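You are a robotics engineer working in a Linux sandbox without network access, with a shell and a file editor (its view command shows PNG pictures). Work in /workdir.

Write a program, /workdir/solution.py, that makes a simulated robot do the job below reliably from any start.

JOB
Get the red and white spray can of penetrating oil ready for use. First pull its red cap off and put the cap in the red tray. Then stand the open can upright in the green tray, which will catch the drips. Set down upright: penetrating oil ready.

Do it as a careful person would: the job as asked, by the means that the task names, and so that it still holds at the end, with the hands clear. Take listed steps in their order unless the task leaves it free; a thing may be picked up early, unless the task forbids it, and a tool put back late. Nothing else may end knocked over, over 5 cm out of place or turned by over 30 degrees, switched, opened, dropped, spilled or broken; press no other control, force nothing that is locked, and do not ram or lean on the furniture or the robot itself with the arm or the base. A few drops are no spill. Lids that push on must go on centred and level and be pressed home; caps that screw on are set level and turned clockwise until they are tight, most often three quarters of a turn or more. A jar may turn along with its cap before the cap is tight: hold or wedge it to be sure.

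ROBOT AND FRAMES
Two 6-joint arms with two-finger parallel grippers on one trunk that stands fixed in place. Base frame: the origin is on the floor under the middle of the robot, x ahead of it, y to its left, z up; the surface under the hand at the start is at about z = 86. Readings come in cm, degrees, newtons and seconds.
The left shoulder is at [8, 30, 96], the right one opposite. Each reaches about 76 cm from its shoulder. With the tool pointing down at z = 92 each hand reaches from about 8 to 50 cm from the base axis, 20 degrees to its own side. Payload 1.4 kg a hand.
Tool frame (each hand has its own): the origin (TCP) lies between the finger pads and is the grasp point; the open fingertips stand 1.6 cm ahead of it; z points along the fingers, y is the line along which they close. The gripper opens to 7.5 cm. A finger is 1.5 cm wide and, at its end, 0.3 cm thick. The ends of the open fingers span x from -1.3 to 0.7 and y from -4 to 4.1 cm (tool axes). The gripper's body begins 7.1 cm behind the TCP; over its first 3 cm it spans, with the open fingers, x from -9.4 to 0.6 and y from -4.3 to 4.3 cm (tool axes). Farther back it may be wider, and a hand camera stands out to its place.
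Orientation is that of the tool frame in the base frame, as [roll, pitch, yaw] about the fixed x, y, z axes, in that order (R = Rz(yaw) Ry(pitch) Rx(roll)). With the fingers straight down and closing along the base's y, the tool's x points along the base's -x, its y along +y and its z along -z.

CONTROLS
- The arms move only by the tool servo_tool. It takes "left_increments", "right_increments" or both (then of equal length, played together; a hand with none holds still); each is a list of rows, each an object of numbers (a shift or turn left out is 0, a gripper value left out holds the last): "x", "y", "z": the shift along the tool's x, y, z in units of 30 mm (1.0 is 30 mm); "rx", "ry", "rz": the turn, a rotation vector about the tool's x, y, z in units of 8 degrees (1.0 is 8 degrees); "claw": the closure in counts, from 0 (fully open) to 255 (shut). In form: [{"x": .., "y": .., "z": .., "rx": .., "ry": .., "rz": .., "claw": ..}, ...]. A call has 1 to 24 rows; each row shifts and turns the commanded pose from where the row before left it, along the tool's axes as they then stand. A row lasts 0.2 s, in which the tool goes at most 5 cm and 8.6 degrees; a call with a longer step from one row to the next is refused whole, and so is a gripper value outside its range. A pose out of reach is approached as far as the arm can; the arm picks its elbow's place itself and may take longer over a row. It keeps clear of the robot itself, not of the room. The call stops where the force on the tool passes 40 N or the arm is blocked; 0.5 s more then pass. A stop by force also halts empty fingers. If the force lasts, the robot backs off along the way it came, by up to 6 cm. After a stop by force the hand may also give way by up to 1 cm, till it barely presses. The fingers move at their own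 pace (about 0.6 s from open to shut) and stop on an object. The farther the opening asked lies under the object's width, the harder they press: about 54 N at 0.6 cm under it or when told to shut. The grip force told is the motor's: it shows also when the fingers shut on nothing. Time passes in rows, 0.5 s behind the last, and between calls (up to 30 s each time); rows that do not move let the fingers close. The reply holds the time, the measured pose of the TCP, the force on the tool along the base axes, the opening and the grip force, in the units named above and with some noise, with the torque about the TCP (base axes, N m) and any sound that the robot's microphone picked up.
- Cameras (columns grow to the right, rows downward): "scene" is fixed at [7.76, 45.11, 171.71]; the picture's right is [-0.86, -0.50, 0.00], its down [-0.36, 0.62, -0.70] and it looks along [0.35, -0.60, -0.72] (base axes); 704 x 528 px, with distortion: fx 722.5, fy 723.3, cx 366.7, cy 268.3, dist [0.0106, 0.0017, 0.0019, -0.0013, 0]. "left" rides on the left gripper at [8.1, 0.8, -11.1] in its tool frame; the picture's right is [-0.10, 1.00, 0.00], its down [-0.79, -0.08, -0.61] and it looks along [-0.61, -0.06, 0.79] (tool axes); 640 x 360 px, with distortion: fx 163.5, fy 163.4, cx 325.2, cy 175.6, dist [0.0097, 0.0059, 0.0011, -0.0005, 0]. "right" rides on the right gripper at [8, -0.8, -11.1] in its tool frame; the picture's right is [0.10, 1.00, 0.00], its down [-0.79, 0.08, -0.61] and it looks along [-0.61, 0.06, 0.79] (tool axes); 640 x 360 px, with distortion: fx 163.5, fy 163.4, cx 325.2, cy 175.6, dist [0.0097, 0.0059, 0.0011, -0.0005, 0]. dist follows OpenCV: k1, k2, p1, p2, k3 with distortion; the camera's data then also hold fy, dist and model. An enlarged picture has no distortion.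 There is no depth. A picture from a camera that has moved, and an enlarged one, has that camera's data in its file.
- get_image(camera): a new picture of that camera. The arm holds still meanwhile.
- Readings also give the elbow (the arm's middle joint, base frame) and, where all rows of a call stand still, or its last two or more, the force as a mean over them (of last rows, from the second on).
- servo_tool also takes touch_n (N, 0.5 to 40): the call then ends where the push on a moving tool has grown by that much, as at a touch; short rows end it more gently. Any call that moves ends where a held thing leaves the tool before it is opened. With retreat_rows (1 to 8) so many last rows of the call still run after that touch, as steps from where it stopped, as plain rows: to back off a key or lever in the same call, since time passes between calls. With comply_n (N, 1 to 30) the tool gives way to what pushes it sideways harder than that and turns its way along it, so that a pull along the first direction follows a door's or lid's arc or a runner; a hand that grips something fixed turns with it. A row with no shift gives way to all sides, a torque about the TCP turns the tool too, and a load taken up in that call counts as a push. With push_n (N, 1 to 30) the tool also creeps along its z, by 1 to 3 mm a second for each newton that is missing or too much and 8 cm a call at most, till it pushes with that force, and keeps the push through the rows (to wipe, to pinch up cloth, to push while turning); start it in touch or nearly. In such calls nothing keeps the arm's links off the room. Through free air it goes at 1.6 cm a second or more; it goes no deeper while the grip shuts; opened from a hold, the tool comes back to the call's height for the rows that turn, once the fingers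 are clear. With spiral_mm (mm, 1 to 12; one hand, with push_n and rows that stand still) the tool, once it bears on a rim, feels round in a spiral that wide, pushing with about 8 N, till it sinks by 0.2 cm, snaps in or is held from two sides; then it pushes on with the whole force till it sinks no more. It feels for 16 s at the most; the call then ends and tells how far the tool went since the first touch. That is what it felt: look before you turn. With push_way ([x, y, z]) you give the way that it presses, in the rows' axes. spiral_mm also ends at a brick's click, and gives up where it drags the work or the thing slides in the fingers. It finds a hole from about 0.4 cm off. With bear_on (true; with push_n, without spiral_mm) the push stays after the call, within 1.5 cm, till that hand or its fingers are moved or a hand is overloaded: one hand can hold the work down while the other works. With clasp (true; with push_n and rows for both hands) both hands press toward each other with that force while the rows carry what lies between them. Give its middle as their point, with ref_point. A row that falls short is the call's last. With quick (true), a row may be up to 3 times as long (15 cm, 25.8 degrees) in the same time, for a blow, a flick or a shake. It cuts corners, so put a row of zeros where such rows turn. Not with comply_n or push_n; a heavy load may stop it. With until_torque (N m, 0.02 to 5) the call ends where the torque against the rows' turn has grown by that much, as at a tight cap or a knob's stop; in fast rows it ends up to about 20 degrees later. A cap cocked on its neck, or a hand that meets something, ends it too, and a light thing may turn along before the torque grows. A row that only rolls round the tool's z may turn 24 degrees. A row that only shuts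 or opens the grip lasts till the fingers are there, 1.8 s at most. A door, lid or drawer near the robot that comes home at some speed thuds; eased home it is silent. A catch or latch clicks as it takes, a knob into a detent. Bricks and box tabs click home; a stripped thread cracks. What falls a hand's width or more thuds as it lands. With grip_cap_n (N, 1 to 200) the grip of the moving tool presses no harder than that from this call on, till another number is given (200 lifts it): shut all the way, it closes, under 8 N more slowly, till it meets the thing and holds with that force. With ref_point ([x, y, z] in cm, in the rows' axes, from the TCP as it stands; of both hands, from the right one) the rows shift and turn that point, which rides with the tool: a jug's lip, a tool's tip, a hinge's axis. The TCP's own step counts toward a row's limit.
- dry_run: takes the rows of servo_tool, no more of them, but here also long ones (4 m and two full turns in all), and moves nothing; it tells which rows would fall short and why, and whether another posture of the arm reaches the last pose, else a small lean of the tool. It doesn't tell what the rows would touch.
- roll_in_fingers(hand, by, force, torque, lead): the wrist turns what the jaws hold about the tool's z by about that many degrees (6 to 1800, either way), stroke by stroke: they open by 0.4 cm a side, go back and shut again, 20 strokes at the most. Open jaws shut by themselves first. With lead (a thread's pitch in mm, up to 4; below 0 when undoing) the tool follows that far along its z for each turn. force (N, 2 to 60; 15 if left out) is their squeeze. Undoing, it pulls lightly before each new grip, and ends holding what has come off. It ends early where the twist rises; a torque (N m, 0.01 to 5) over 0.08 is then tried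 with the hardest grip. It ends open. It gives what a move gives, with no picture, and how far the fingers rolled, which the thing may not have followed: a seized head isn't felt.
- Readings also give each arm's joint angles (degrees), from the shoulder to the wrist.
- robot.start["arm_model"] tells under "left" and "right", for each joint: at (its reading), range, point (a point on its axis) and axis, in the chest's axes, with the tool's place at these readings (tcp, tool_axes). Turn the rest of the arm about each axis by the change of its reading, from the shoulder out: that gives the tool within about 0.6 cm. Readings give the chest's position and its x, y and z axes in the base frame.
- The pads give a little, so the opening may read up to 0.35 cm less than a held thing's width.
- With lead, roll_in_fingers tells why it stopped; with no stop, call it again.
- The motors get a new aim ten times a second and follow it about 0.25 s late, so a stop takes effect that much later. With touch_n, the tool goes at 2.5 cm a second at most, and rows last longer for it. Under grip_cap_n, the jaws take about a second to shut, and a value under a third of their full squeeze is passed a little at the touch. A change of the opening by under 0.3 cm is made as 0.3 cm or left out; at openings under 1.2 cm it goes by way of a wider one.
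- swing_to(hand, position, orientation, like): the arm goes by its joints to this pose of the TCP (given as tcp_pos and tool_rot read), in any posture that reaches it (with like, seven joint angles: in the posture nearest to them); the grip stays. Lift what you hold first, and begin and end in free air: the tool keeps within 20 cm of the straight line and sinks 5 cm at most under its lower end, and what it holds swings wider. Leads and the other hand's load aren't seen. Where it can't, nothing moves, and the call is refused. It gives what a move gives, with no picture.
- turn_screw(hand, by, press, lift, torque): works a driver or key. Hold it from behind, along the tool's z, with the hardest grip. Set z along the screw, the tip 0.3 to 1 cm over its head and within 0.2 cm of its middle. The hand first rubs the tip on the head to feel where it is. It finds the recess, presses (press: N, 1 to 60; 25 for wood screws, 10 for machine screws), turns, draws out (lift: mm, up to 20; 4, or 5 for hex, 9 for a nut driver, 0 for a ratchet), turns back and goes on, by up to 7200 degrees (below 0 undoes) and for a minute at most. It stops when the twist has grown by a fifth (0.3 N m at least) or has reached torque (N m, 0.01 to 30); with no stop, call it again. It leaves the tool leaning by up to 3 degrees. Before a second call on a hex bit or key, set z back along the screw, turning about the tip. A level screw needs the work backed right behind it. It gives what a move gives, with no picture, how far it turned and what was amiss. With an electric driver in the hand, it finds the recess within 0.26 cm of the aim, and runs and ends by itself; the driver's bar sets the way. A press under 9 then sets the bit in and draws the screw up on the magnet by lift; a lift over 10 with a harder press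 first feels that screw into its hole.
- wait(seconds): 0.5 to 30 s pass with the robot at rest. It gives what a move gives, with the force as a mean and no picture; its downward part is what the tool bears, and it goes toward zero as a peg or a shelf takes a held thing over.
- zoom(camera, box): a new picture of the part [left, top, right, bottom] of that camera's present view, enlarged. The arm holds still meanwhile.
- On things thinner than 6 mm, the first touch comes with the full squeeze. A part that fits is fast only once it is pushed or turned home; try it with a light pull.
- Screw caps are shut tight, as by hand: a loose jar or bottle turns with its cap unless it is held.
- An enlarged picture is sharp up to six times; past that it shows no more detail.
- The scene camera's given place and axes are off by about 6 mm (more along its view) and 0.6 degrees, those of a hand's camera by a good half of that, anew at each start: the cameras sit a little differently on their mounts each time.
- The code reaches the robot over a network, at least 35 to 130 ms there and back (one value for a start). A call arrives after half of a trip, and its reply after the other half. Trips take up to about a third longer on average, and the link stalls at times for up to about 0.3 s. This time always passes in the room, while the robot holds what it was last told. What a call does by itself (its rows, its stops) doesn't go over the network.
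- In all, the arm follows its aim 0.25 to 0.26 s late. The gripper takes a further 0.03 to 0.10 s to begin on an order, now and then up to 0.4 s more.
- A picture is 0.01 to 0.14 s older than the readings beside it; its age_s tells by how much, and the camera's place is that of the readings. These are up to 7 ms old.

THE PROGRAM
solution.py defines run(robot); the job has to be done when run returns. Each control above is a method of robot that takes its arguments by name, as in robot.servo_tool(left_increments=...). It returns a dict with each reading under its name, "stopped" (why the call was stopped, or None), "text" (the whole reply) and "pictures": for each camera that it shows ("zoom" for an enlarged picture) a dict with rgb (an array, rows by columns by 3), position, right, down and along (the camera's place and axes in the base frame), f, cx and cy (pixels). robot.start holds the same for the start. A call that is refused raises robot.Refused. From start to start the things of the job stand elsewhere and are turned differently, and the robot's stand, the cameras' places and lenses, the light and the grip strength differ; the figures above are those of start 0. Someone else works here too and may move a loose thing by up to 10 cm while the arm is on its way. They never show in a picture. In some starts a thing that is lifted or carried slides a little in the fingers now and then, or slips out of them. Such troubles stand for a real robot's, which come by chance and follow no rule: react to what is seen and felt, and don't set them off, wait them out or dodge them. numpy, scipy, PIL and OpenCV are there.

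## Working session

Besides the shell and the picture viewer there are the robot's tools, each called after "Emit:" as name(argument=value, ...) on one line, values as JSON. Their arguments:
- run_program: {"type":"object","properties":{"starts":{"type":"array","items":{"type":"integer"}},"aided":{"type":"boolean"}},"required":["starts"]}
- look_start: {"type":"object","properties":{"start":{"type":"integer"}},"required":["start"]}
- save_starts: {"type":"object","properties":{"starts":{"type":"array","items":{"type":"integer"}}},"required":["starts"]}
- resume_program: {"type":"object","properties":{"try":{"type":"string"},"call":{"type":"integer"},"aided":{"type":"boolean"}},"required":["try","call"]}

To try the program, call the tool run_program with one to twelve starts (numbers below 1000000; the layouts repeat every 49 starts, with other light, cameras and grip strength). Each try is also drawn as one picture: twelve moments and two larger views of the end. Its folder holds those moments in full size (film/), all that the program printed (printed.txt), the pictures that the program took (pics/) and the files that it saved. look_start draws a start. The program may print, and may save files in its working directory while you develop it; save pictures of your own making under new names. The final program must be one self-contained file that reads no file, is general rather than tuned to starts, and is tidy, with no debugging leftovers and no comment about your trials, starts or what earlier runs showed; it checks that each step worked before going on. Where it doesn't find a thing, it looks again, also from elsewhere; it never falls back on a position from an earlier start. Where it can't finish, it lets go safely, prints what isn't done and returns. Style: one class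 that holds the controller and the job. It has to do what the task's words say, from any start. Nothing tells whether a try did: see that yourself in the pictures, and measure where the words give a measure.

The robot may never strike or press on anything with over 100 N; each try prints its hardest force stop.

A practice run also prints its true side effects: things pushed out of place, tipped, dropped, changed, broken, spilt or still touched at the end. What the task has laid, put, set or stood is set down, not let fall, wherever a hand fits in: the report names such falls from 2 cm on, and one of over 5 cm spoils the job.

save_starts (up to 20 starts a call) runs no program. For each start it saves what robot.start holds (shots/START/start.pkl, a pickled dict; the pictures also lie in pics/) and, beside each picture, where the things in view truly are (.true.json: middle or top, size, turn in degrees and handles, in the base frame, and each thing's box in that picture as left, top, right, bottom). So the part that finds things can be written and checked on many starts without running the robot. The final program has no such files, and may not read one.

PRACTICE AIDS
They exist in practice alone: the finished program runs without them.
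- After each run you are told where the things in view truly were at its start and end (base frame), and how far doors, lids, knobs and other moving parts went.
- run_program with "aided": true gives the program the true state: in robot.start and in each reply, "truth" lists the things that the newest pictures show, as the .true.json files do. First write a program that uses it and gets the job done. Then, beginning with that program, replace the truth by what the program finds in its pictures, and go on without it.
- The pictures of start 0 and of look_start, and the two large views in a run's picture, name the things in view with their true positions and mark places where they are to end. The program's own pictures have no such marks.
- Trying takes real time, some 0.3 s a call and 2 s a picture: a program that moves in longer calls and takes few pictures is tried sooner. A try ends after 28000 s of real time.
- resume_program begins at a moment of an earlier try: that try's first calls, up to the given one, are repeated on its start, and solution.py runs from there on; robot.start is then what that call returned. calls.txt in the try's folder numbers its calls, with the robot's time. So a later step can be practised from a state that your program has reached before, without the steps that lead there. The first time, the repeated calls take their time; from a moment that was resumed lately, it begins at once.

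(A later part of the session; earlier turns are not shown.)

Emit:
run_program(starts=[1,2,3,4,5,6,7,8,22], aided=true)

```text
start 1: the program ran to its end; ended at 128 s after 98 calls; force stops 0; side effects: none; picture: runs/010_start1/film.png
truly, at the start (base frame, cm): penetrating oil can middle [52.0, 0.2, 94.1], turned 165.0 degrees; reject tray top [54.0, 33.4, 86.4], turned -128.0 degrees; good tray top [39.3, -12.1, 86.4], turned 176.0 degrees; red reject tray middle [54.0, 33.4, 87.5], turned -128.0 degrees; green pass tray middle [39.3, -12.1, 87.5], turned 176.0 degrees; pliers middle [60.3, -28.2, 86.8], turned -80.0 degrees; insulating tape middle [62.0, -41.0, 86.9], turned -90.0 degrees; scorched ring middle [61.0, 16.0, 86.3], turned -90.0 degrees; socket screw middle [58.5, 7.9, 86.5], turned -102.0 degrees; spring clip middle [61.5, 49.6, 86.6], turned -85.0 degrees; steel setting disc middle [70.0, -30.0, 86.5], turned -90.0 degrees; scorched ring middle [66.0, 14.8, 86.3], turned -90.0 degrees; spring clip middle [63.2, 49.8, 86.6], turned 88.0 degrees; hex key middle [61.0, -5.0, 86.2], turned -82.0 degrees; spring clip middle [65.0, 50.0, 86.6], turned -92.0 degrees; spring clip middle [61.4, 54.5, 86.6], turned 91.0 degrees
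truly, at the end (base frame, cm): penetrating oil can middle [40.8, -11.3, 94.5], turned -131.0 degrees; reject tray top [54.0, 33.5, 86.4], turned -129.0 degrees; good tray top [39.4, -12.0, 86.4], turned 176.0 degrees; green pass tray middle [39.4, -12.0, 87.5], turned 176.0 degrees; lid middle [54.1, 33.3, 88.7], turned -66.0 degrees; red reject tray middle [54.0, 33.5, 87.5], turned -129.0 degrees; pliers middle [60.3, -28.2, 86.8], turned -80.0 degrees; insulating tape middle [62.0, -41.0, 86.9], turned -90.0 degrees; scorched ring middle [61.0, 16.0, 86.3], turned -90.0 degrees; spring clip middle [61.5, 49.6, 86.6], turned -85.0 degrees; socket screw middle [58.5, 7.9, 86.5], turned -102.0 degrees; spring clip middle [63.2, 49.8, 86.6], turned 88.0 degrees
truly, parts that move: parts scale tare button slides from 0 (shut) to 2 (open) mm: -0 at the start, -0 to -0 on the way, -0 at the end; gauge plunger slides from 0 (shut) to 40 (open) mm: -0 at the start, -0 to -0 on the way, -0 at the end
Done.

start 2: the program ran to its end; ended at 157 s after 130 calls; force stops 0; side effects: none; picture: runs/010_start2/film.png
truly, at the start (base frame, cm): penetrating oil can middle [63.5, -1.2, 94.1], turned -123.0 degrees; reject tray top [46.9, 31.5, 86.4], turned 67.0 degrees; good tray top [50.0, -14.0, 86.4], turned -33.0 degrees; red reject tray middle [46.9, 31.5, 87.5], turned 67.0 degrees; green pass tray middle [50.0, -14.0, 87.5], turned -33.0 degrees; pliers middle [70.3, -28.2, 86.8], turned -80.0 degrees; insulating tape middle [72.0, -41.0, 86.9], turned -90.0 degrees; hex key middle [71.0, -5.0, 86.2], turned -82.0 degrees; lid middle [63.5, -1.2, 101.3], turned -123.0 degrees; steel setting disc middle [80.0, -30.0, 86.5], turned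 -90.0 degrees; spanner middle [77.0, -9.0, 86.4], turned -94.0 degrees; scorched ring middle [71.0, 16.0, 86.3], turned -90.0 degrees; socket screw middle [68.5, 7.9, 86.5], turned -102.0 degrees; parts scale tare button middle [71.4, -61.5, 87.9], slid to -0.0 (shut 0.0, open 0.2)
truly, at the end (base frame, cm): penetrating oil can middle [50.9, -13.5, 94.5], turned -22.0 degrees; reject tray top [46.7, 31.9, 86.4], turned 65.0 degrees; good tray top [50.1, -14.0, 86.4], turned -33.0 degrees; lid middle [46.9, 31.8, 88.7], turned 43.0 degrees; red reject tray middle [46.7, 31.9, 87.5], turned 65.0 degrees; green pass tray middle [50.1, -14.0, 87.5], turned -33.0 degrees
truly, parts that move: parts scale tare button slides from 0 (shut) to 2 (open) mm: -0 at the start, -0 to -0 on the way, -0 at the end
Setback: the load has slid in the right hand.
Done.

start 3: the program ran to its end; ended at 120 s after 104 calls; force stops 0; side effects: none; picture: runs/010_start3/film.png
truly, at the start (base frame, cm): penetrating oil can middle [49.8, 3.2, 94.1], turned 36.0 degrees; reject tray top [57.2, 19.7, 86.4], turned -76.0 degrees; good tray top [53.3, -14.9, 86.4], turned 144.0 degrees; red reject tray middle [57.2, 19.7, 87.5], turned -76.0 degrees; green pass tray middle [53.3, -14.9, 87.5], turned 144.0 degrees; lid middle [49.8, 3.2, 101.3], turned 36.0 degrees; pliers middle [75.3, -23.2, 86.8], turned -80.0 degrees; scorched ring middle [76.0, 21.0, 86.3], turned -90.0 degrees; socket screw middle [73.5, 12.9, 86.5], turned -102.0 degrees; scorched ring middle [81.0, 19.8, 86.3], turned -90.0 degrees; socket screw middle [78.7, 10.4, 86.5], turned -66.0 degrees; socket screw middle [82.2, 14.8, 86.5], turned -21.0 degrees
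truly, at the end (base frame, cm): penetrating oil can middle [50.7, 3.4, 94.1], turned 38.0 degrees; reject tray top [57.2, 19.7, 86.4], turned -76.0 degrees; good tray top [53.3, -14.9, 86.4], turned 144.0 degrees; green pass tray middle [53.3, -14.9, 87.5], turned 144.0 degrees; red reject tray middle [57.2, 19.7, 87.5], turned -76.0 degrees; lid middle [50.7, 3.4, 101.3], turned 38.0 degrees
Setback: the can has been moved.
Setback: the load has slid in the right hand.
Setback: the can has been moved.
Setback: the load has slid in the right hand.
FAILED

start 4: the program ran to its end; ended at 123 s after 97 calls; force stops 0; side effects: none; picture: runs/010_start4/film.png
truly, at the start (base frame, cm): penetrating oil can middle [43.1, 2.8, 94.1], turned 140.0 degrees; reject tray top [53.7, 26.6, 86.4], turned 162.0 degrees; good tray top [45.9, -21.7, 86.4], turned 171.0 degrees; red reject tray middle [53.7, 26.6, 87.5], turned 162.0 degrees; green pass tray middle [45.9, -21.7, 87.5], turned 171.0 degrees; scorched ring middle [61.0, 16.0, 86.3], turned -90.0 degrees; socket screw middle [58.5, 7.9, 86.5], turned -102.0 degrees; pliers middle [60.3, -28.2, 86.8], turned -80.0 degrees; spring clip middle [61.5, 49.6, 86.6], turned -85.0 degrees; lid middle [43.1, 2.8, 101.3], turned 140.0 degrees; scorched ring middle [66.0, 14.8, 86.3], turned -90.0 degrees; spring clip middle [63.2, 49.8, 86.6], turned 88.0 degrees; spring clip middle [65.0, 50.0, 86.6], turned -92.0 degrees; spring clip middle [61.4, 54.5, 86.6], turned 91.0 degrees; yellow clip tray middle [65.0, 52.0, 87.5], turned -90.0 degrees; socket screw middle [67.2, 9.8, 86.5], turned -21.0 degrees
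truly, at the end (base frame, cm): penetrating oil can middle [46.8, -21.7, 94.5], turned 126.0 degrees; reject tray top [53.1, 27.3, 86.4], turned 160.0 degrees; good tray top [46.2, -21.7, 86.4], turned 172.0 degrees; green pass tray middle [46.2, -21.7, 87.5], turned 172.0 degrees; lid middle [52.9, 27.1, 88.7], turned -169.0 degrees; red reject tray middle [53.1, 27.3, 87.5], turned 160.0 degrees; pliers middle [60.3, -28.2, 86.8], turned -80.0 degrees; insulating tape middle [62.0, -41.0, 86.9], turned -90.0 degrees; scorched ring middle [61.0, 16.0, 86.3], turned -90.0 degrees; spring clip middle [61.5, 49.6, 86.6], turned -85.0 degrees; socket screw middle [58.5, 7.9, 86.5], turned -102.0 degrees
truly, parts that move: parts scale tare button slides from 0 (shut) to 2 (open) mm: -0 at the start, -0 to -0 on the way, -0 at the end; gauge plunger slides from 0 (shut) to 40 (open) mm: -0 at the start, -0 to -0 on the way, -0 at the end; throttle knob turns from -90 (shut) to 90 (open) degrees: 90 at the start, 90 to 90 on the way, 90 at the end
Done.

start 5: the program ran to its end; ended at 202 s after 165 calls; force stops 0; side effects: none; picture: runs/010_start5/film.png
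truly, at the start (base frame, cm): penetrating oil can middle [44.7, 3.0, 94.1], turned -98.0 degrees; good tray top [40.7, -19.4, 86.4], turned 32.0 degrees; green pass tray middle [40.7, -19.4, 87.5], turned 32.0 degrees; red reject tray middle [57.9, 21.2, 87.5], turned 100.0 degrees; lid middle [44.7, 3.0, 101.3], turned -98.0 degrees; scorched ring middle [66.0, 11.0, 86.3], turned -90.0 degrees; pliers middle [65.3, -33.2, 86.8], turned -80.0 degrees; yellow clip tray middle [70.0, 47.0, 87.5], turned -90.0 degrees; socket screw middle [63.5, 2.9, 86.5], turned -102.0 degrees; scorched ring middle [71.0, 9.8, 86.3], turned -90.0 degrees; hex key middle [66.0, -10.0, 86.2], turned -82.0 degrees; spring clip middle [73.6, 49.7, 86.6], turned -88.0 degrees; insulating tape middle [67.0, -46.0, 86.9], turned -90.0 degrees; socket screw middle [72.2, 4.8, 86.5], turned -21.0 degrees; socket screw middle [68.7, 0.4, 86.5], turned -66.0 degrees; air silencer middle [82.0, 33.0, 91.0], turned -90.0 degrees
truly, at the end (base frame, cm): penetrating oil can middle [41.1, -21.1, 94.5], turned -106.0 degrees; reject tray top [57.3, 21.5, 86.4], turned 95.0 degrees; good tray top [41.4, -19.5, 86.4], turned 32.0 degrees; green pass tray middle [41.4, -19.5, 87.5], turned 32.0 degrees; lid middle [57.3, 21.8, 88.7], turned -28.0 degrees; red reject tray middle [57.3, 21.5, 87.5], turned 95.0 degrees; pliers middle [65.3, -33.2, 86.8], turned -80.0 degrees
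Setback: the load has slid in the right hand.
Setback: the load has slid in the right hand.
Setback: the open can is not where it was.
FAILED

start 6: the program ran to its end; ended at 120 s after 95 calls; force stops 0; side effects: none; picture: runs/010_start6/film.png
truly, at the start (base frame, cm): penetrating oil can middle [56.4, 10.3, 94.1], turned 90.0 degrees; reject tray top [43.4, 26.7, 86.4], turned 28.0 degrees; good tray top [50.0, -5.0, 86.4], turned 21.0 degrees; red reject tray middle [43.4, 26.7, 87.5], turned 28.0 degrees; pliers middle [65.3, -28.2, 86.8], turned -80.0 degrees; green pass tray middle [50.0, -5.0, 87.5], turned 21.0 degrees; lid middle [56.4, 10.3, 101.3], turned 90.0 degrees; insulating tape middle [67.0, -41.0, 86.9], turned -90.0 degrees; scorched ring middle [66.0, 16.0, 86.3], turned -90.0 degrees; socket screw middle [63.5, 7.9, 86.5], turned -102.0 degrees; scorched ring middle [71.0, 14.8, 86.3], turned -90.0 degrees; hex key middle [66.0, -5.0, 86.2], turned -82.0 degrees; steel setting disc middle [75.0, -30.0, 86.5], turned -90.0 degrees; spring clip middle [66.4, 54.5, 86.6], turned 91.0 degrees; yellow clip tray middle [70.0, 52.0, 87.5], turned -90.0 degrees; spring clip middle [68.2, 54.5, 86.6], turned -89.0 degrees
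truly, at the end (base frame, cm): penetrating oil can middle [50.9, -4.5, 94.5], turned 138.0 degrees; reject tray top [43.3, 26.5, 86.4], turned 28.0 degrees; good tray top [50.6, -4.7, 86.4], turned 19.0 degrees; lid middle [43.0, 26.2, 88.7], turned -176.0 degrees; red reject tray middle [43.3, 26.5, 87.5], turned 28.0 degrees; green pass tray middle [50.6, -4.7, 87.5], turned 19.0 degrees; pliers middle [65.3, -28.2, 86.8], turned -80.0 degrees
truly, parts that move: parts scale tare button slides from 0 (shut) to 2 (open) mm: -0 at the start, -0 to -0 on the way, -0 at the end; hand valve lever turns from -20 (shut) to 20 (open) degrees: -20 at the start, -20 to -20 on the way, -20 at the end
Done.

start 7: the program ran to its end; ended at 121 s after 96 calls; force stops 0; side effects: none; picture: runs/010_start7/film.png
truly, at the start (base frame, cm): penetrating oil can middle [59.7, -12.2, 94.1], turned -57.0 degrees; reject tray top [50.7, 12.8, 86.4], turned -106.0 degrees; good tray top [51.3, -28.1, 86.4], turned 135.0 degrees; green pass tray middle [51.3, -28.1, 87.5], turned 135.0 degrees; red reject tray middle [50.7, 12.8, 87.5], turned -106.0 degrees; lid middle [59.7, -12.2, 101.3], turned -57.0 degrees; pliers middle [70.3, -38.2, 86.8], turned -80.0 degrees; hex key middle [71.0, -15.0, 86.2], turned -82.0 degrees; yellow clip tray middle [75.0, 42.0, 87.5], turned -90.0 degrees; insulating tape middle [72.0, -51.0, 86.9], turned -90.0 degrees; spanner middle [77.0, -19.0, 86.4], turned -94.0 degrees; scorched ring middle [71.0, 6.0, 86.3], turned -90.0 degrees; socket screw middle [68.5, -2.1, 86.5], turned -102.0 degrees; steel setting disc middle [80.0, -40.0, 86.5], turned -90.0 degrees; socket screw middle [73.7, -4.6, 86.5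], turned -66.0 degrees; scorched ring middle [76.0, 4.8, 86.3], turned -90.0 degrees
truly, at the end (base frame, cm): penetrating oil can middle [50.5, -26.8, 94.5], turned -42.0 degrees; reject tray top [50.0, 13.9, 86.4], turned -110.0 degrees; good tray top [51.6, -28.0, 86.4], turned 135.0 degrees; green pass tray middle [51.6, -28.0, 87.5], turned 135.0 degrees; lid middle [49.9, 13.3, 88.7], turned 15.0 degrees; red reject tray middle [50.0, 13.9, 87.5], turned -110.0 degrees
Done.

start 8: the program ran to its end; ended at 109 s after 85 calls; force stops 0; side effects: none; picture: runs/010_start8/film.png
truly, at the start (base frame, cm): penetrating oil can middle [43.3, -3.0, 94.1], turned -33.0 degrees; reject tray top [44.7, 10.2, 86.4], turned 81.0 degrees; good tray top [44.6, -21.5, 86.4], turned -30.0 degrees; green pass tray middle [44.6, -21.5, 87.5], turned -30.0 degrees; red reject tray middle [44.7, 10.2, 87.5], turned 81.0 degrees; spring clip middle [66.5, 39.6, 86.6], turned -85.0 degrees; spring clip middle [68.2, 39.8, 86.6], turned 88.0 degrees; spring clip middle [66.4, 44.5, 86.6], turned 91.0 degrees; spring clip middle [70.0, 40.0, 86.6], turned -92.0 degrees; spring clip middle [68.2, 44.5, 86.6], turned -89.0 degrees; yellow clip tray middle [70.0, 42.0, 87.5], turned -90.0 degrees; lid middle [43.3, -3.0, 101.3], turned -33.0 degrees; spring clip middle [71.8, 39.8, 86.6], turned -87.0 degrees; spring clip middle [70.0, 44.7, 86.6], turned -85.0 degrees; pliers middle [65.3, -38.2, 86.8], turned -80.0 degrees; scorched ring middle [66.0, 6.0, 86.3], turned -90.0 degrees
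truly, at the end (base frame, cm): penetrating oil can middle [45.8, -21.4, 94.5], turned -67.0 degrees; reject tray top [44.3, 10.6, 86.4], turned 78.0 degrees; good tray top [45.2, -21.2, 86.4], turned -30.0 degrees; green pass tray middle [45.2, -21.2, 87.5], turned -30.0 degrees; lid middle [44.4, 10.0, 88.7], turned -29.0 degrees; red reject tray middle [44.3, 10.6, 87.5], turned 78.0 degrees; pliers middle [65.3, -38.2, 86.8], turned -80.0 degrees; spring clip middle [66.5, 39.6, 86.6], turned -85.0 degrees
Done.

start 22: the program ran to its end; ended at 239 s after 174 calls; force stops 0; side effects: good tray was pushed out of place; picture: runs/010_start22/film.png
truly, at the start (base frame, cm): penetrating oil can middle [64.6, 8.6, 94.1], turned -163.0 degrees; reject tray top [72.6, 21.7, 86.4], turned 47.0 degrees; good tray top [60.0, -15.5, 86.4], turned 72.0 degrees; green pass tray middle [60.0, -15.5, 87.5], turned 72.0 degrees; red reject tray middle [72.6, 21.7, 87.5], turned 47.0 degrees; lid middle [64.6, 8.6, 101.3], turned -163.0 degrees; pliers middle [85.3, -33.2, 86.8], turned -80.0 degrees
truly, at the end (base frame, cm): penetrating oil can middle [60.1, 8.1, 94.1], turned -112.0 degrees; reject tray top [72.6, 21.7, 86.4], turned 47.0 degrees; good tray top [60.1, -23.3, 86.4], turned 99.0 degrees; green pass tray middle [60.1, -23.3, 87.5], turned 99.0 degrees; lid middle [60.1, 6.0, 101.2], turned -127.0 degrees
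Setback: the cap did not come off.
Setback: the cap did not come off.
Setback: the can is not where it was.
Setback: the can is not where it was.
FAILED
```

```bash
cd /workdir && ls && cat build.sh && wc -l src/*.py && cat src/00_head.py src/10_motion.py
```

```text
build.sh
colstat.py
exp_base.py
fv.py
geo.py
kin.py
lv.py
mont.py
off.py
pics
runs
shots
solution.py
src
start0
t_f0.py
t_f1.py
t_hand.py
t_plan.py
t_scene.py
t_unwrap.py
tab.py
v
#!/bin/bash
cd /workdir
if [ "$1" = final ]; then cat src/[0-8]*.py | grep -v '# DEBUG' > solution.py; else cat src/[0-9]*.py > solution.py; fi
python -c "import solution" && wc -l solution.py
   42 src/00_head.py
   81 src/10_motion.py
  277 src/20_vision.py
   26 src/25_calib.py
  108 src/30_plan.py
  332 src/40_job.py
   71 src/90_dev.py
  937 total
"""Uncap the spray can, put the cap in the red tray and stand the can in the green tray.

The right hand holds the can down on the bench while the left hand, coming from the opposite
side, pulls the cap off. Things are found by fitting their outlines to the pictures: roughly in
the scene camera, then finely in a hand camera. Lengths are in cm, angles in degrees.
"""
import cv2
import numpy as np
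from scipy import ndimage
from scipy.spatial.transform import Rotation

BENCH = 86.0                          # height of the bench top
MIDDLE = np.array([54.0, 0.0, BENCH])  # of the area that the arms can work in
RADIUS = 3.25                         # of the can and of its cap
SEAM, CAN_TOP = 13.0, 17.6            # heights of the cap's two ends on the can
CAP_HEIGHT = CAN_TOP - SEAM
BAND = (0.35, 1.5)                    # heights of the red band round the can's foot
TRAY = np.array([5.5, 5.0])           # half length and half width of a tray
TRAY_RIM, TRAY_FLOOR = 3.0, 0.4
FINGER_END = np.array([[0.47, 3.83, 1.55], [0.47, 4.03, 1.55], [0.5, 4.38, -0.5], [0.5, 3.78, -0.5],
                       [-2.5, 3.78, -0.2], [-0.4, 3.78, 1.55]])  # its corners, in tool axes
CAMERA_CORNER = np.array([8.8, 0.0, -12.3])  # the lowest point of a level hand, in tool axes
CAN_GRIPS = ((9.0, 8.3), (15.0, 9.6))  # pitch of the hand, height of the grip on the can
CAP_GRIP = 2.9                        # height of the grip on the cap
SHORT = 0.5                           # the grip stays short of the axis, so the hands clear each other
UP = np.array([0.0, 0.0, 1.0])
SIDE = {'left': 1, 'right': -1}
TRAYS = ('red', 'green')


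class OilCanJob:
    def __init__(self, robot):
        self.robot = robot
        self.now = robot.start                          # the newest readings
        self.mount = {camera: np.zeros(3) for camera in ('scene', *SIDE)}
        self.bench_tint = {camera: np.array([0.21, 0.13, 4.9]) for camera in self.mount}
        self.known = {}                                 # where each thing was last seen
        self.held = {hand: None for hand in SIDE}       # the held thing's pose in tool axes
        self.upright = {hand: UP for hand in SIDE}      # the true vertical, as a hand's readings tell it
        self.inside_edge = self.clutter = None          # maps of the bench
        self.uncapped = self.cap_stowed = self.can_stood = False

    # ------------------------------------------------------------------ motion

    def pose(self, hand):
        turn = Rotation.from_euler('xyz', self.now[hand + '_tool_rot'], degrees=True)
        return np.array(self.now[hand + '_tcp_pos']), turn.as_matrix()

    def heading(self, hand):
        across = self.pose(hand)[1][:, 1]
        return np.degrees(np.arctan2(-across[0], across[1]))

    def level(self, hand, heading):
        """The tilt that upright things have in this hand's readings, which are some degrees off."""
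        return Rotation.align_vectors([self.yawed(heading) @ self.upright[hand]], [UP])[0].as_matrix()

    def send(self, hand, rows, **options):
        for first in range(0, len(rows), 24):
            self.now = self.robot.servo_tool(**{hand + '_increments': rows[first:first + 24]}, **options)
            if self.now['stopped']:
                return False
        return True

    def move(self, hand, position, tool=None, speed=14.0, rest=1, **options):
        """Eases the tool along a straight line. False if the robot stopped it on the way.

        The step is taken from the measured pose, so it also makes up for the arm's present sag.
        """
        start, axes = self.pose(hand)
        turn = Rotation.from_matrix(axes.T @ (axes if tool is None else tool)).as_rotvec()
        count = max(np.linalg.norm(position - start) / speed / 0.2, np.degrees(np.linalg.norm(turn)) / 5)
        share = np.linspace(0, 1, max(int(np.ceil(count)), 2) + 1)
        share -= 0.1 * np.sin(2 * np.pi * share)
        rows = []
        for done, step in zip(share, np.diff(share)):
            shift = (position - start) @ axes @ Rotation.from_rotvec(turn * done).as_matrix()
            values = np.r_[shift / 3, np.degrees(turn) / 8] * step
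            rows.append(dict(zip(('x', 'y', 'z', 'rx', 'ry', 'rz'), values.tolist())))
        return self.send(hand, rows + [{'x': 0.0}] * rest, **options)

    def go(self, hand, position, tool=None, within=1.5, speed=14.0):
        """Moves through free air until the tool is there."""
        for _ in range(3):
            if not self.move(hand, position, tool, speed):
                return False
            if np.linalg.norm(self.pose(hand)[0] - position) < within:
                return True
        return False

    def shift(self, hand, back=0.0, up=0.0, **options):
        """Moves the hand back and up from where it is."""
        return self.go(hand, self.pose(hand)[0] - back * self.forward(self.heading(hand)) + up * UP, **options)

    def bear_down(self, force, pose):
        """Presses the can on the bench, and rights the hand, which gives under the load."""
        for _ in range(2):
            position, tool = self.pose('right')
            self.move('right', np.r_[pose[0][:2], position[2]], pose[1], speed=1.0, rest=4,
                      push_n=force, push_way=(-tool[2]).tolist(), bear_on=force > 1)

    def sink(self, hand, most):
        """Lowers the hand in small steps until its load bears on something."""
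        for _ in range(int(most / 0.5)):
            position = self.pose(hand)[0]
            self.move(hand, position - 0.5 * UP, speed=2)
            if position[2] - self.pose(hand)[0][2] < 0.15:
                return

    def open_hand(self, hand):
        self.send(hand, [{'claw': 0}, {'x': 0.0}, {'x': 0.0}])
        self.held[hand] = None

    def shut_hand(self, hand, force):
        self.send(hand, [{'claw': 255}] + [{'x': 0.0}] * 5, grip_cap_n=force)
        return self.gripping(hand)

    def gripping(self, hand):
        """Whether the fingers are shut on something as wide as the can."""
        return 5.7 < self.now[hand + '_finger_gap'] < 7.0 and self.now[hand + '_grasp_force'] > 8

    def park(self, hand):
        self.go(hand, np.array([26.0, 32.0 * SIDE[hand], 104.0]), self.tool_axes(0.0, 45.0))
```

```bash
cd /workdir && cat src/20_vision.py src/25_calib.py
```

```text
    # ------------------------------------------------------------------ pictures

    @staticmethod
    def project(view, points):
        """Pixels and depths of points given in the base frame."""
        local = (points - view['eye']) @ view['axes']
        depth = np.maximum(local[..., 2], 1.0)
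        return local[..., :2] / depth[..., None] * view['f'] + view['centre'], depth

    @staticmethod
    def sample(image, pixels):
        """Values of an image at these pixels, zero outside it."""
        where = np.moveaxis(pixels[..., ::-1], -1, 0)
        if image.ndim == 2:
            return ndimage.map_coordinates(image, where, order=1)
        return np.stack([ndimage.map_coordinates(image[..., i], where, order=1)
                         for i in range(image.shape[2])], -1)

    def make_view(self, picture, camera, about):
        """A picture without distortion, with colour maps judged against the bench near `about`."""
        rgb = picture['rgb']
        f, cx, cy = picture['f'], picture['cx'], picture['cy']
        if 'dist' in picture:
            lens = np.array([[f, 0, cx], [0, picture['fy'], cy], [0, 0, 1]])
            ideal = np.array([[f, 0, cx], [0, f, cy], [0, 0, 1]])
            rgb = cv2.undistort(rgb, lens, np.array(picture['dist'], float), None, ideal)
        axes = np.column_stack([picture['right'], picture['down'], picture['along']])
        rgb = cv2.GaussianBlur(rgb.astype(np.float32), (0, 0), 0.6)
        view = {'camera': camera, 'rgb': rgb, 'f': f, 'centre': np.array([cx, cy]), 'axes': axes,
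                'eye': picture['position'] + axes @ self.mount[camera]}
        view['level'] = np.eye(3) if camera == 'scene' else self.level(camera, self.heading(camera))
        log = np.log(rgb + 8)
        tint = np.dstack([log[..., 1] - log[..., 0], log[..., 1] - log[..., 2], log[..., 1]])
        ground = self.grid(np.r_[about[:2], BENCH], 22, 1.0)
        seen = self.sample(tint, self.project(view, ground)[0])
        seen = seen[(seen[:, :2].sum(1) > 0.14) & (seen[:, 0] > 0.03) & (seen[:, 2] > 4.0)]
        if len(seen) > 100:
            self.bench_tint[camera] = np.median(seen, 0)
        a, b, light = np.moveaxis(tint - self.bench_tint[camera], -1, 0)
        view['red'] = np.clip((-a - 0.45) / 0.25, 0, 1) * np.clip((0.45 - b) / 0.15, 0, 1)
        view['green'] = np.clip((np.minimum(a, b) - 0.05) / 0.1, 0, 1)
        view['bench'] = np.clip(1.8 - np.hypot(a, b) / 0.08, 0, 1) * (light > -0.42)
        paler = (-a - b) / self.bench_tint[camera][:2].sum()
        view['label'] = np.clip((rgb[..., 0] - 70) / 30, 0, 1) * np.clip((paler - 0.35) / 0.2, 0, 1)
        return view

    # ------------------------------------------------------------------ finding things

    @staticmethod
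    def grid(centre, radius, step, heights=(0.0,)):
        """Points on a square grid within a radius of the centre, at these heights over it."""
        ticks = np.arange(-int(radius / step), int(radius / step) + 1) * step
        points = np.stack(np.meshgrid(ticks, ticks, heights), -1).reshape(-1, 3)
        return centre + points[np.hypot(points[:, 0], points[:, 1]) <= radius]

    @staticmethod
    def ring(radius, height, angles):
        """Points on level circles round the z axis; the angles are in radians."""
        return np.stack(np.broadcast_arrays(radius * np.cos(angles), radius * np.sin(angles),
                                            height), -1).reshape(-1, 3)

    def round_probes(self, kind, eye_height):
        """Points on and around a can or cap, x toward the camera, with the colours to expect."""
        front = np.radians([-45, -15, 15, 45])
        flanks = np.radians([-90, 90])

        def rings(radius, heights, angles):
            return self.ring(radius, np.array(heights, float)[:, None], angles)

        probes = []
        if kind != 'open can':
            foot = SEAM if kind == 'can' else 0.0
            far = 0.0 if eye_height < foot + CAP_HEIGHT else np.pi
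            above = rings(RADIUS, [foot + CAP_HEIGHT + 1.2], front + far)
            beside = rings(RADIUS + 1.2, foot + np.array([1, 2, 3, 4]), flanks)
            probes += [(rings(RADIUS, foot + np.array([0.9, 2.3, 3.7]), front), {'red': 1.0}),
                       (np.vstack([above, beside]), {'red': -0.7})]
        if kind == 'cap':
            probes.append((rings(RADIUS + 1.5, [0.0], front), {'red': -0.5}))
        else:
            probes += [(rings(RADIUS, [7, 9.5, 11.8], front),
                        {'label': 0.7, 'red': -0.7, 'bench': -0.7}),
                       (rings(RADIUS, [np.mean(BAND)], front), {'red': 0.6, 'bench': -0.4}),
                       (rings(RADIUS + 1.2, [1, 3, 5], flanks), {'label': -0.3})]
        return probes

    def tray_probes(self, colour, yaw, toward_eye):
        """Points inside and just outside a tray's outline, with the colours to expect."""
        turn = self.yawed(yaw)
        ticks = np.linspace(-4.3, 4.3, 4)
        inside = np.stack(np.meshgrid(ticks, ticks, [0.3, 2.7]), -1).reshape(-1, 3) @ turn.T
        outside = []
        for quarter in range(4):
            wall = self.yawed(yaw + 90 * quarter)
            height = 0.0 if wall[:, 0] @ toward_eye > 0 else TRAY_RIM
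            outside += [wall @ [6.8, along, height] for along in ticks]
        return [(inside, {colour: 1.0, 'bench': -1.0}), (np.array(outside), {colour: -1.0})]

    def search(self, view, kind, about, radius):
        """The likeliest place of a thing's foot on a grid: (score, place, yaw)."""
        distance = np.linalg.norm(about - view['eye'])
        heights = [0.0] if view['camera'] == 'scene' else np.linspace(-0.12, 0.12, 7) * distance
        places = self.grid(about, radius, 0.7 if radius < 20 else 1.0, heights)
        toward = (view['eye'] - places) * [1, 1, 0]
        toward /= np.linalg.norm(toward, axis=1, keepdims=True) + 1e-9
        if kind in TRAYS:
            frames = np.eye(3)[None]
            trials = [(yaw, self.tray_probes(kind, yaw, view['eye'] - about))
                      for yaw in range(0, 90, 18)]
        else:
            frames = np.stack([toward, np.cross(UP, toward), 0 * toward + UP], 1)
            trials = [(0, self.round_probes(kind, view['eye'][2] - about[2]))]
        best = (-np.inf, about, 0)
        for yaw, probes in trials:
            score = np.zeros(len(places))
            for points, colours in probes:
                pixels = self.project(view, places[:, None] + points @ frames)[0]
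                expected = sum(weight * view[name] for name, weight in colours.items())
                score += self.sample(expected, pixels).mean(1)
            score /= sum(max(0, *colours.values()) for _, colours in probes)
            top = np.argmax(score - 0.004 * np.linalg.norm(places - about, axis=1))
            if score[top] > best[0]:
                best = (score[top], places[top], yaw)
        return best

    @staticmethod
    def silhouette(points, eye):
        """The closed outline of a convex cloud of points as seen from the eye."""
        ahead = points.mean(0) - eye
        ahead /= np.linalg.norm(ahead)
        across = np.linalg.svd(ahead[None])[2][1:]
        flat = (points - eye) @ across.T / ((points - eye) @ ahead)[:, None]
        order = cv2.convexHull(flat.astype(np.float32) * 1000, returnPoints=False).ravel()
        return points[np.r_[order, order[0]]]

    def outline(self, kind, eye):
        """A thing's visible edges in its own frame: a list of (polyline, inner point, colour)."""
        if kind in TRAYS:
            corners = [self.ring(0.5, np.array([[0.0], [TRAY_RIM]]), np.radians([0, 45, 90]) + i * np.pi / 2)
                       + np.r_[(TRAY - 0.5) * sign, 0]
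                       for i, sign in enumerate([(1, 1), (-1, 1), (-1, -1), (1, -1)])]
            return [(self.silhouette(np.vstack(corners), eye), UP * TRAY_RIM / 2, kind)]
        facing = np.arctan2(eye[1], eye[0])
        spread = np.arccos(min(RADIUS / np.hypot(eye[0], eye[1]), 0.95))
        near = facing + spread * np.linspace(-0.8, 0.8, 13)

        def flanks(low, high, colour):
            return [(self.ring(RADIUS, np.array([low, high]), facing + sign * spread),
                     UP * (low + high) / 2, colour) for sign in (-1, 1)]

        edges = []
        if kind != 'open can':
            foot = SEAM if kind == 'can' else 0.0
            top = foot + CAP_HEIGHT
            shape = np.array([[RADIUS, foot], [RADIUS, top - 0.6], [RADIUS - 0.18, top - 0.18],
                              [RADIUS - 0.6, top]])
            round_ = facing + np.linspace(0, 2 * np.pi, 36, endpoint=False)
            rim = self.silhouette(self.ring(shape[:, :1], shape[:, 1:], round_), eye)
            rim = np.roll(rim[:-1], -np.argmin(rim[:-1, 2]), 0)
            middle = UP * (foot + top) / 2
            edges += flanks(foot + 0.3, top - 0.7, 'red')
            edges += [(rim[rim[:, 2] > top - 0.7], middle, 'red'),
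                      (self.ring(RADIUS, foot, near), middle + self.ring(2.5, 0, facing)[0], 'red')]
        if kind != 'cap':
            middle = self.ring(2.5, 3.0, facing)[0]
            edges += flanks(BAND[0] + 0.1, BAND[1], 'red') + flanks(BAND[1], SEAM - 0.5, 'label')
            edges.append((self.ring(RADIUS, BAND[0], near), middle, 'red'))
        return edges

    def edge_points(self, view, kind, place, turn, span):
        """Looks across the expected outline for the true one.

        Returns points of the outline in the thing's frame, the pixels at which they were found,
        the outward normals there, and how clear each edge is.
        """
        points, ahead, inner, colours = [], [], [], []
        for line, middle, colour in self.outline(kind, (view['eye'] - place) @ turn):
            run = np.r_[0, np.cumsum(np.linalg.norm(np.diff(line, axis=0), axis=1))]
            at = np.arange(0.1, run[-1] - 0.05, 0.7 if colour == 'label' else min(0.35, run[-1] / 6))
            for store, shift in ((points, 0.0), (ahead, 0.05)):
                store.append(np.column_stack([np.interp(at + shift, run, c) for c in line.T]))
            inner += [middle] * len(at)
            colours += [colour] * len(at)
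        points, colours = np.vstack(points), np.array(colours)
        pixels, depth = self.project(view, place + points @ turn.T)
        along = self.project(view, place + np.vstack(ahead) @ turn.T)[0] - pixels
        normals = along[:, ::-1] * [1, -1] / (np.linalg.norm(along, axis=1, keepdims=True) + 1e-9)
        outward = pixels - self.project(view, place + np.array(inner) @ turn.T)[0]
        normals *= np.sign((normals * outward).sum(1))[:, None]
        blur = 6                                        # half pixels on each side of an edge
        reach = int(2 * span * view['f'] / np.median(depth)) + 2
        offsets = np.arange(-reach - blur, reach + blur + 1) / 2
        lines = pixels[:, None] + offsets[:, None] * normals[:, None]
        member = np.zeros(lines.shape[:2])
        for colour in set(colours):
            member[colours == colour] = self.sample(view[colour], lines[colours == colour])
        drop = -ndimage.correlate1d(member, np.sign(np.arange(-blur, blur + 1)) / blur, axis=1)
        drop[:, :blur] = drop[:, -blur:] = 0
        best = np.argmax(drop * (1 - 0.5 * (offsets / offsets[-1]) ** 2), 1)
        rows = np.arange(len(points))
        window = np.clip(best[:, None] + np.arange(-blur, blur + 1), 0, len(offsets) - 1)
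        patch = lines[rows[:, None], window]
        shades = self.sample(view['rgb'], patch)
        shades = np.where((colours == 'label')[:, None, None], shades,
                          shades - shades.mean(2, keepdims=True))
        first, last = shades[:, :2].mean(1), shades[:, -2:].mean(1)
        share = np.einsum('nkc,nc->nk', shades - last[:, None], first - last)
        share = np.clip(share / (((first - last) ** 2).sum(1)[:, None] + 1e-6), 0, 1)
        found = pixels + (offsets[best] + (share.sum(1) - blur - 0.5) / 2)[:, None] * normals
        size = np.array(view['rgb'].shape[1::-1])
        shown = ((patch > 1) & (patch < size - 2)).all((1, 2))
        trusted = shown & ((colours != 'label') | (span < 0.9))    # the print has edges of its own
        return points, found, normals, np.clip(drop[rows, best] * 2 - 0.5, 0, 1) * trusted

    def refine(self, view, kind, place, turn, free, spans=(1.5, 1.0, 0.6, 0.4)):
        """Fits a thing's pose to the edges in a picture.

        `free` holds how far the three shifts and three turns may be off. Returns the place, the
        turn and the share of the outline that was seen where it should be.
        """
        spread = np.r_[free[:3], np.radians(free[3:])]
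        state = np.zeros(6)

        def pose(x):
            return place + x[:3], Rotation.from_rotvec(x[3:]).as_matrix() @ turn

        for span in spans:
            points, found, normals, clear = self.edge_points(view, kind, *pose(state), span)
            per_cm = view['f'] / self.project(view, pose(state)[0])[1]
            noise = max(0.6, 0.2 * span * per_cm)

            def misfit(x):
                p, r = pose(x)
                return ((self.project(view, p + points @ r.T)[0] - found) * normals).sum(1)

            for _ in range(5):
                error = misfit(state)
                slope = np.column_stack([(misfit(state + 1e-4 * e) - error) / 1e-4
                                         for e in np.eye(6)])
                weight = 0.3 * clear / (1 + (error / noise) ** 2) ** 2 / noise ** 2
                state = state - np.linalg.solve(
                    slope.T @ (weight[:, None] * slope) + np.diag(spread ** -2.0),
                    slope.T @ (weight * error) + state / spread ** 2)
        fitting = (clear > 0.3) & (np.abs(misfit(state)) < max(1.2, 0.15 * per_cm))
        return (*pose(state), fitting.mean())

    def locate(self, view, kind, about, radius):
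        """Finds a thing within a radius of `about`: its foot's place and its turn, or None."""
        score, place, yaw = self.search(view, kind, about, radius)
        tray = kind in TRAYS
        free = [3, 3, 0.01, 0.01, 0.01] if view['camera'] == 'scene' else [3, 3, 3, 3, 3]
        fits = [self.refine(view, kind, place, view['level'] @ self.yawed(yaw + quarter),
                            free + [20 if tray else 0.01]) for quarter in ((0, 90) if tray else (0,))]
        place, turn, seen = max(fits, key=lambda fit: fit[2])
        self.note(view, kind, place, turn, seen, score)  # DEBUG
        if score < 0.25 or seen < 0.15:
            return None
        return {'place': place, 'turn': turn, 'seen': seen, 'score': score}

    @staticmethod
    def yawed(yaw):
        return Rotation.from_euler('z', yaw, degrees=True).as_matrix()


    def follow(self, view, kind, thing, shift=0.4, tilt=0.7):
        """Fits a thing again that should be close to where it was; None if it isn't there."""
        free = [shift] * 3 + [tilt, tilt, 4 if kind in TRAYS else 0.01]
        place, turn, seen = self.refine(view, kind, thing['place'], thing['turn'], free,
                                        (0.4 + shift, 0.5, 0.35))
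        self.note(view, kind, place, turn, seen, None)  # DEBUG
        return {'place': place, 'turn': turn, 'seen': seen} if seen > 0.15 else None

    def redness(self, view, thing, height):
        """The share of red round the near side of the can or cap at this height."""
        eye = (view['eye'] - thing['place']) @ thing['turn']
        points = self.ring(RADIUS, height, np.arctan2(eye[1], eye[0]) + np.linspace(-0.9, 0.9, 15))
        return self.sample(view['red'], self.project(view, thing['place'] + points @ thing['turn'].T)[0]).mean()

    def mount_offset(self, view, tcp, tool):
        """How far a hand camera sits off its given place, judged by the open fingertips."""
        grey = view['rgb'].mean(2)
        rays, tips = [], []
        for sign in (1, -1):
            corners = tcp + (FINGER_END * [1, sign, 1]) @ tool.T
            tips.append(corners[0])
            pixels = self.project(view, corners)[0]
            pattern = np.full((50, 50), 200, np.uint8)
            for face, shade in (([0, 3, 4, 5], 110), ([0, 1, 2, 3], 30)):
                polygon = np.int32((pixels[face] - pixels[0] + [25, 14]) * 16)
                cv2.fillPoly(pattern, [polygon], shade, cv2.LINE_AA, 4)
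            left, top = np.int32(pixels[0]) - [55, 44]
            fit = cv2.matchTemplate(grey[top:top + 110, left:left + 110], np.float32(pattern),
                                    cv2.TM_CCOEFF_NORMED)
            if fit.max() < 0.8:
                return None
            row, column = np.unravel_index(np.argmax(fit), fit.shape)
            rays.append(([left + 25 + column, top + 14 + row] - view['centre']) / view['f'])
        system = np.vstack([np.column_stack([np.eye(2), -ray]) for ray in rays])
        local = (np.array(tips) - view['eye']) @ view['axes']
        wanted = (local[:, :2] - local[:, 2:] * rays).ravel()
        offset = np.linalg.lstsq(system, wanted, rcond=None)[0]
        misfit = np.abs(system @ offset - wanted).max()
        return offset if misfit < 0.12 and np.linalg.norm(offset) < 2.0 else None
```

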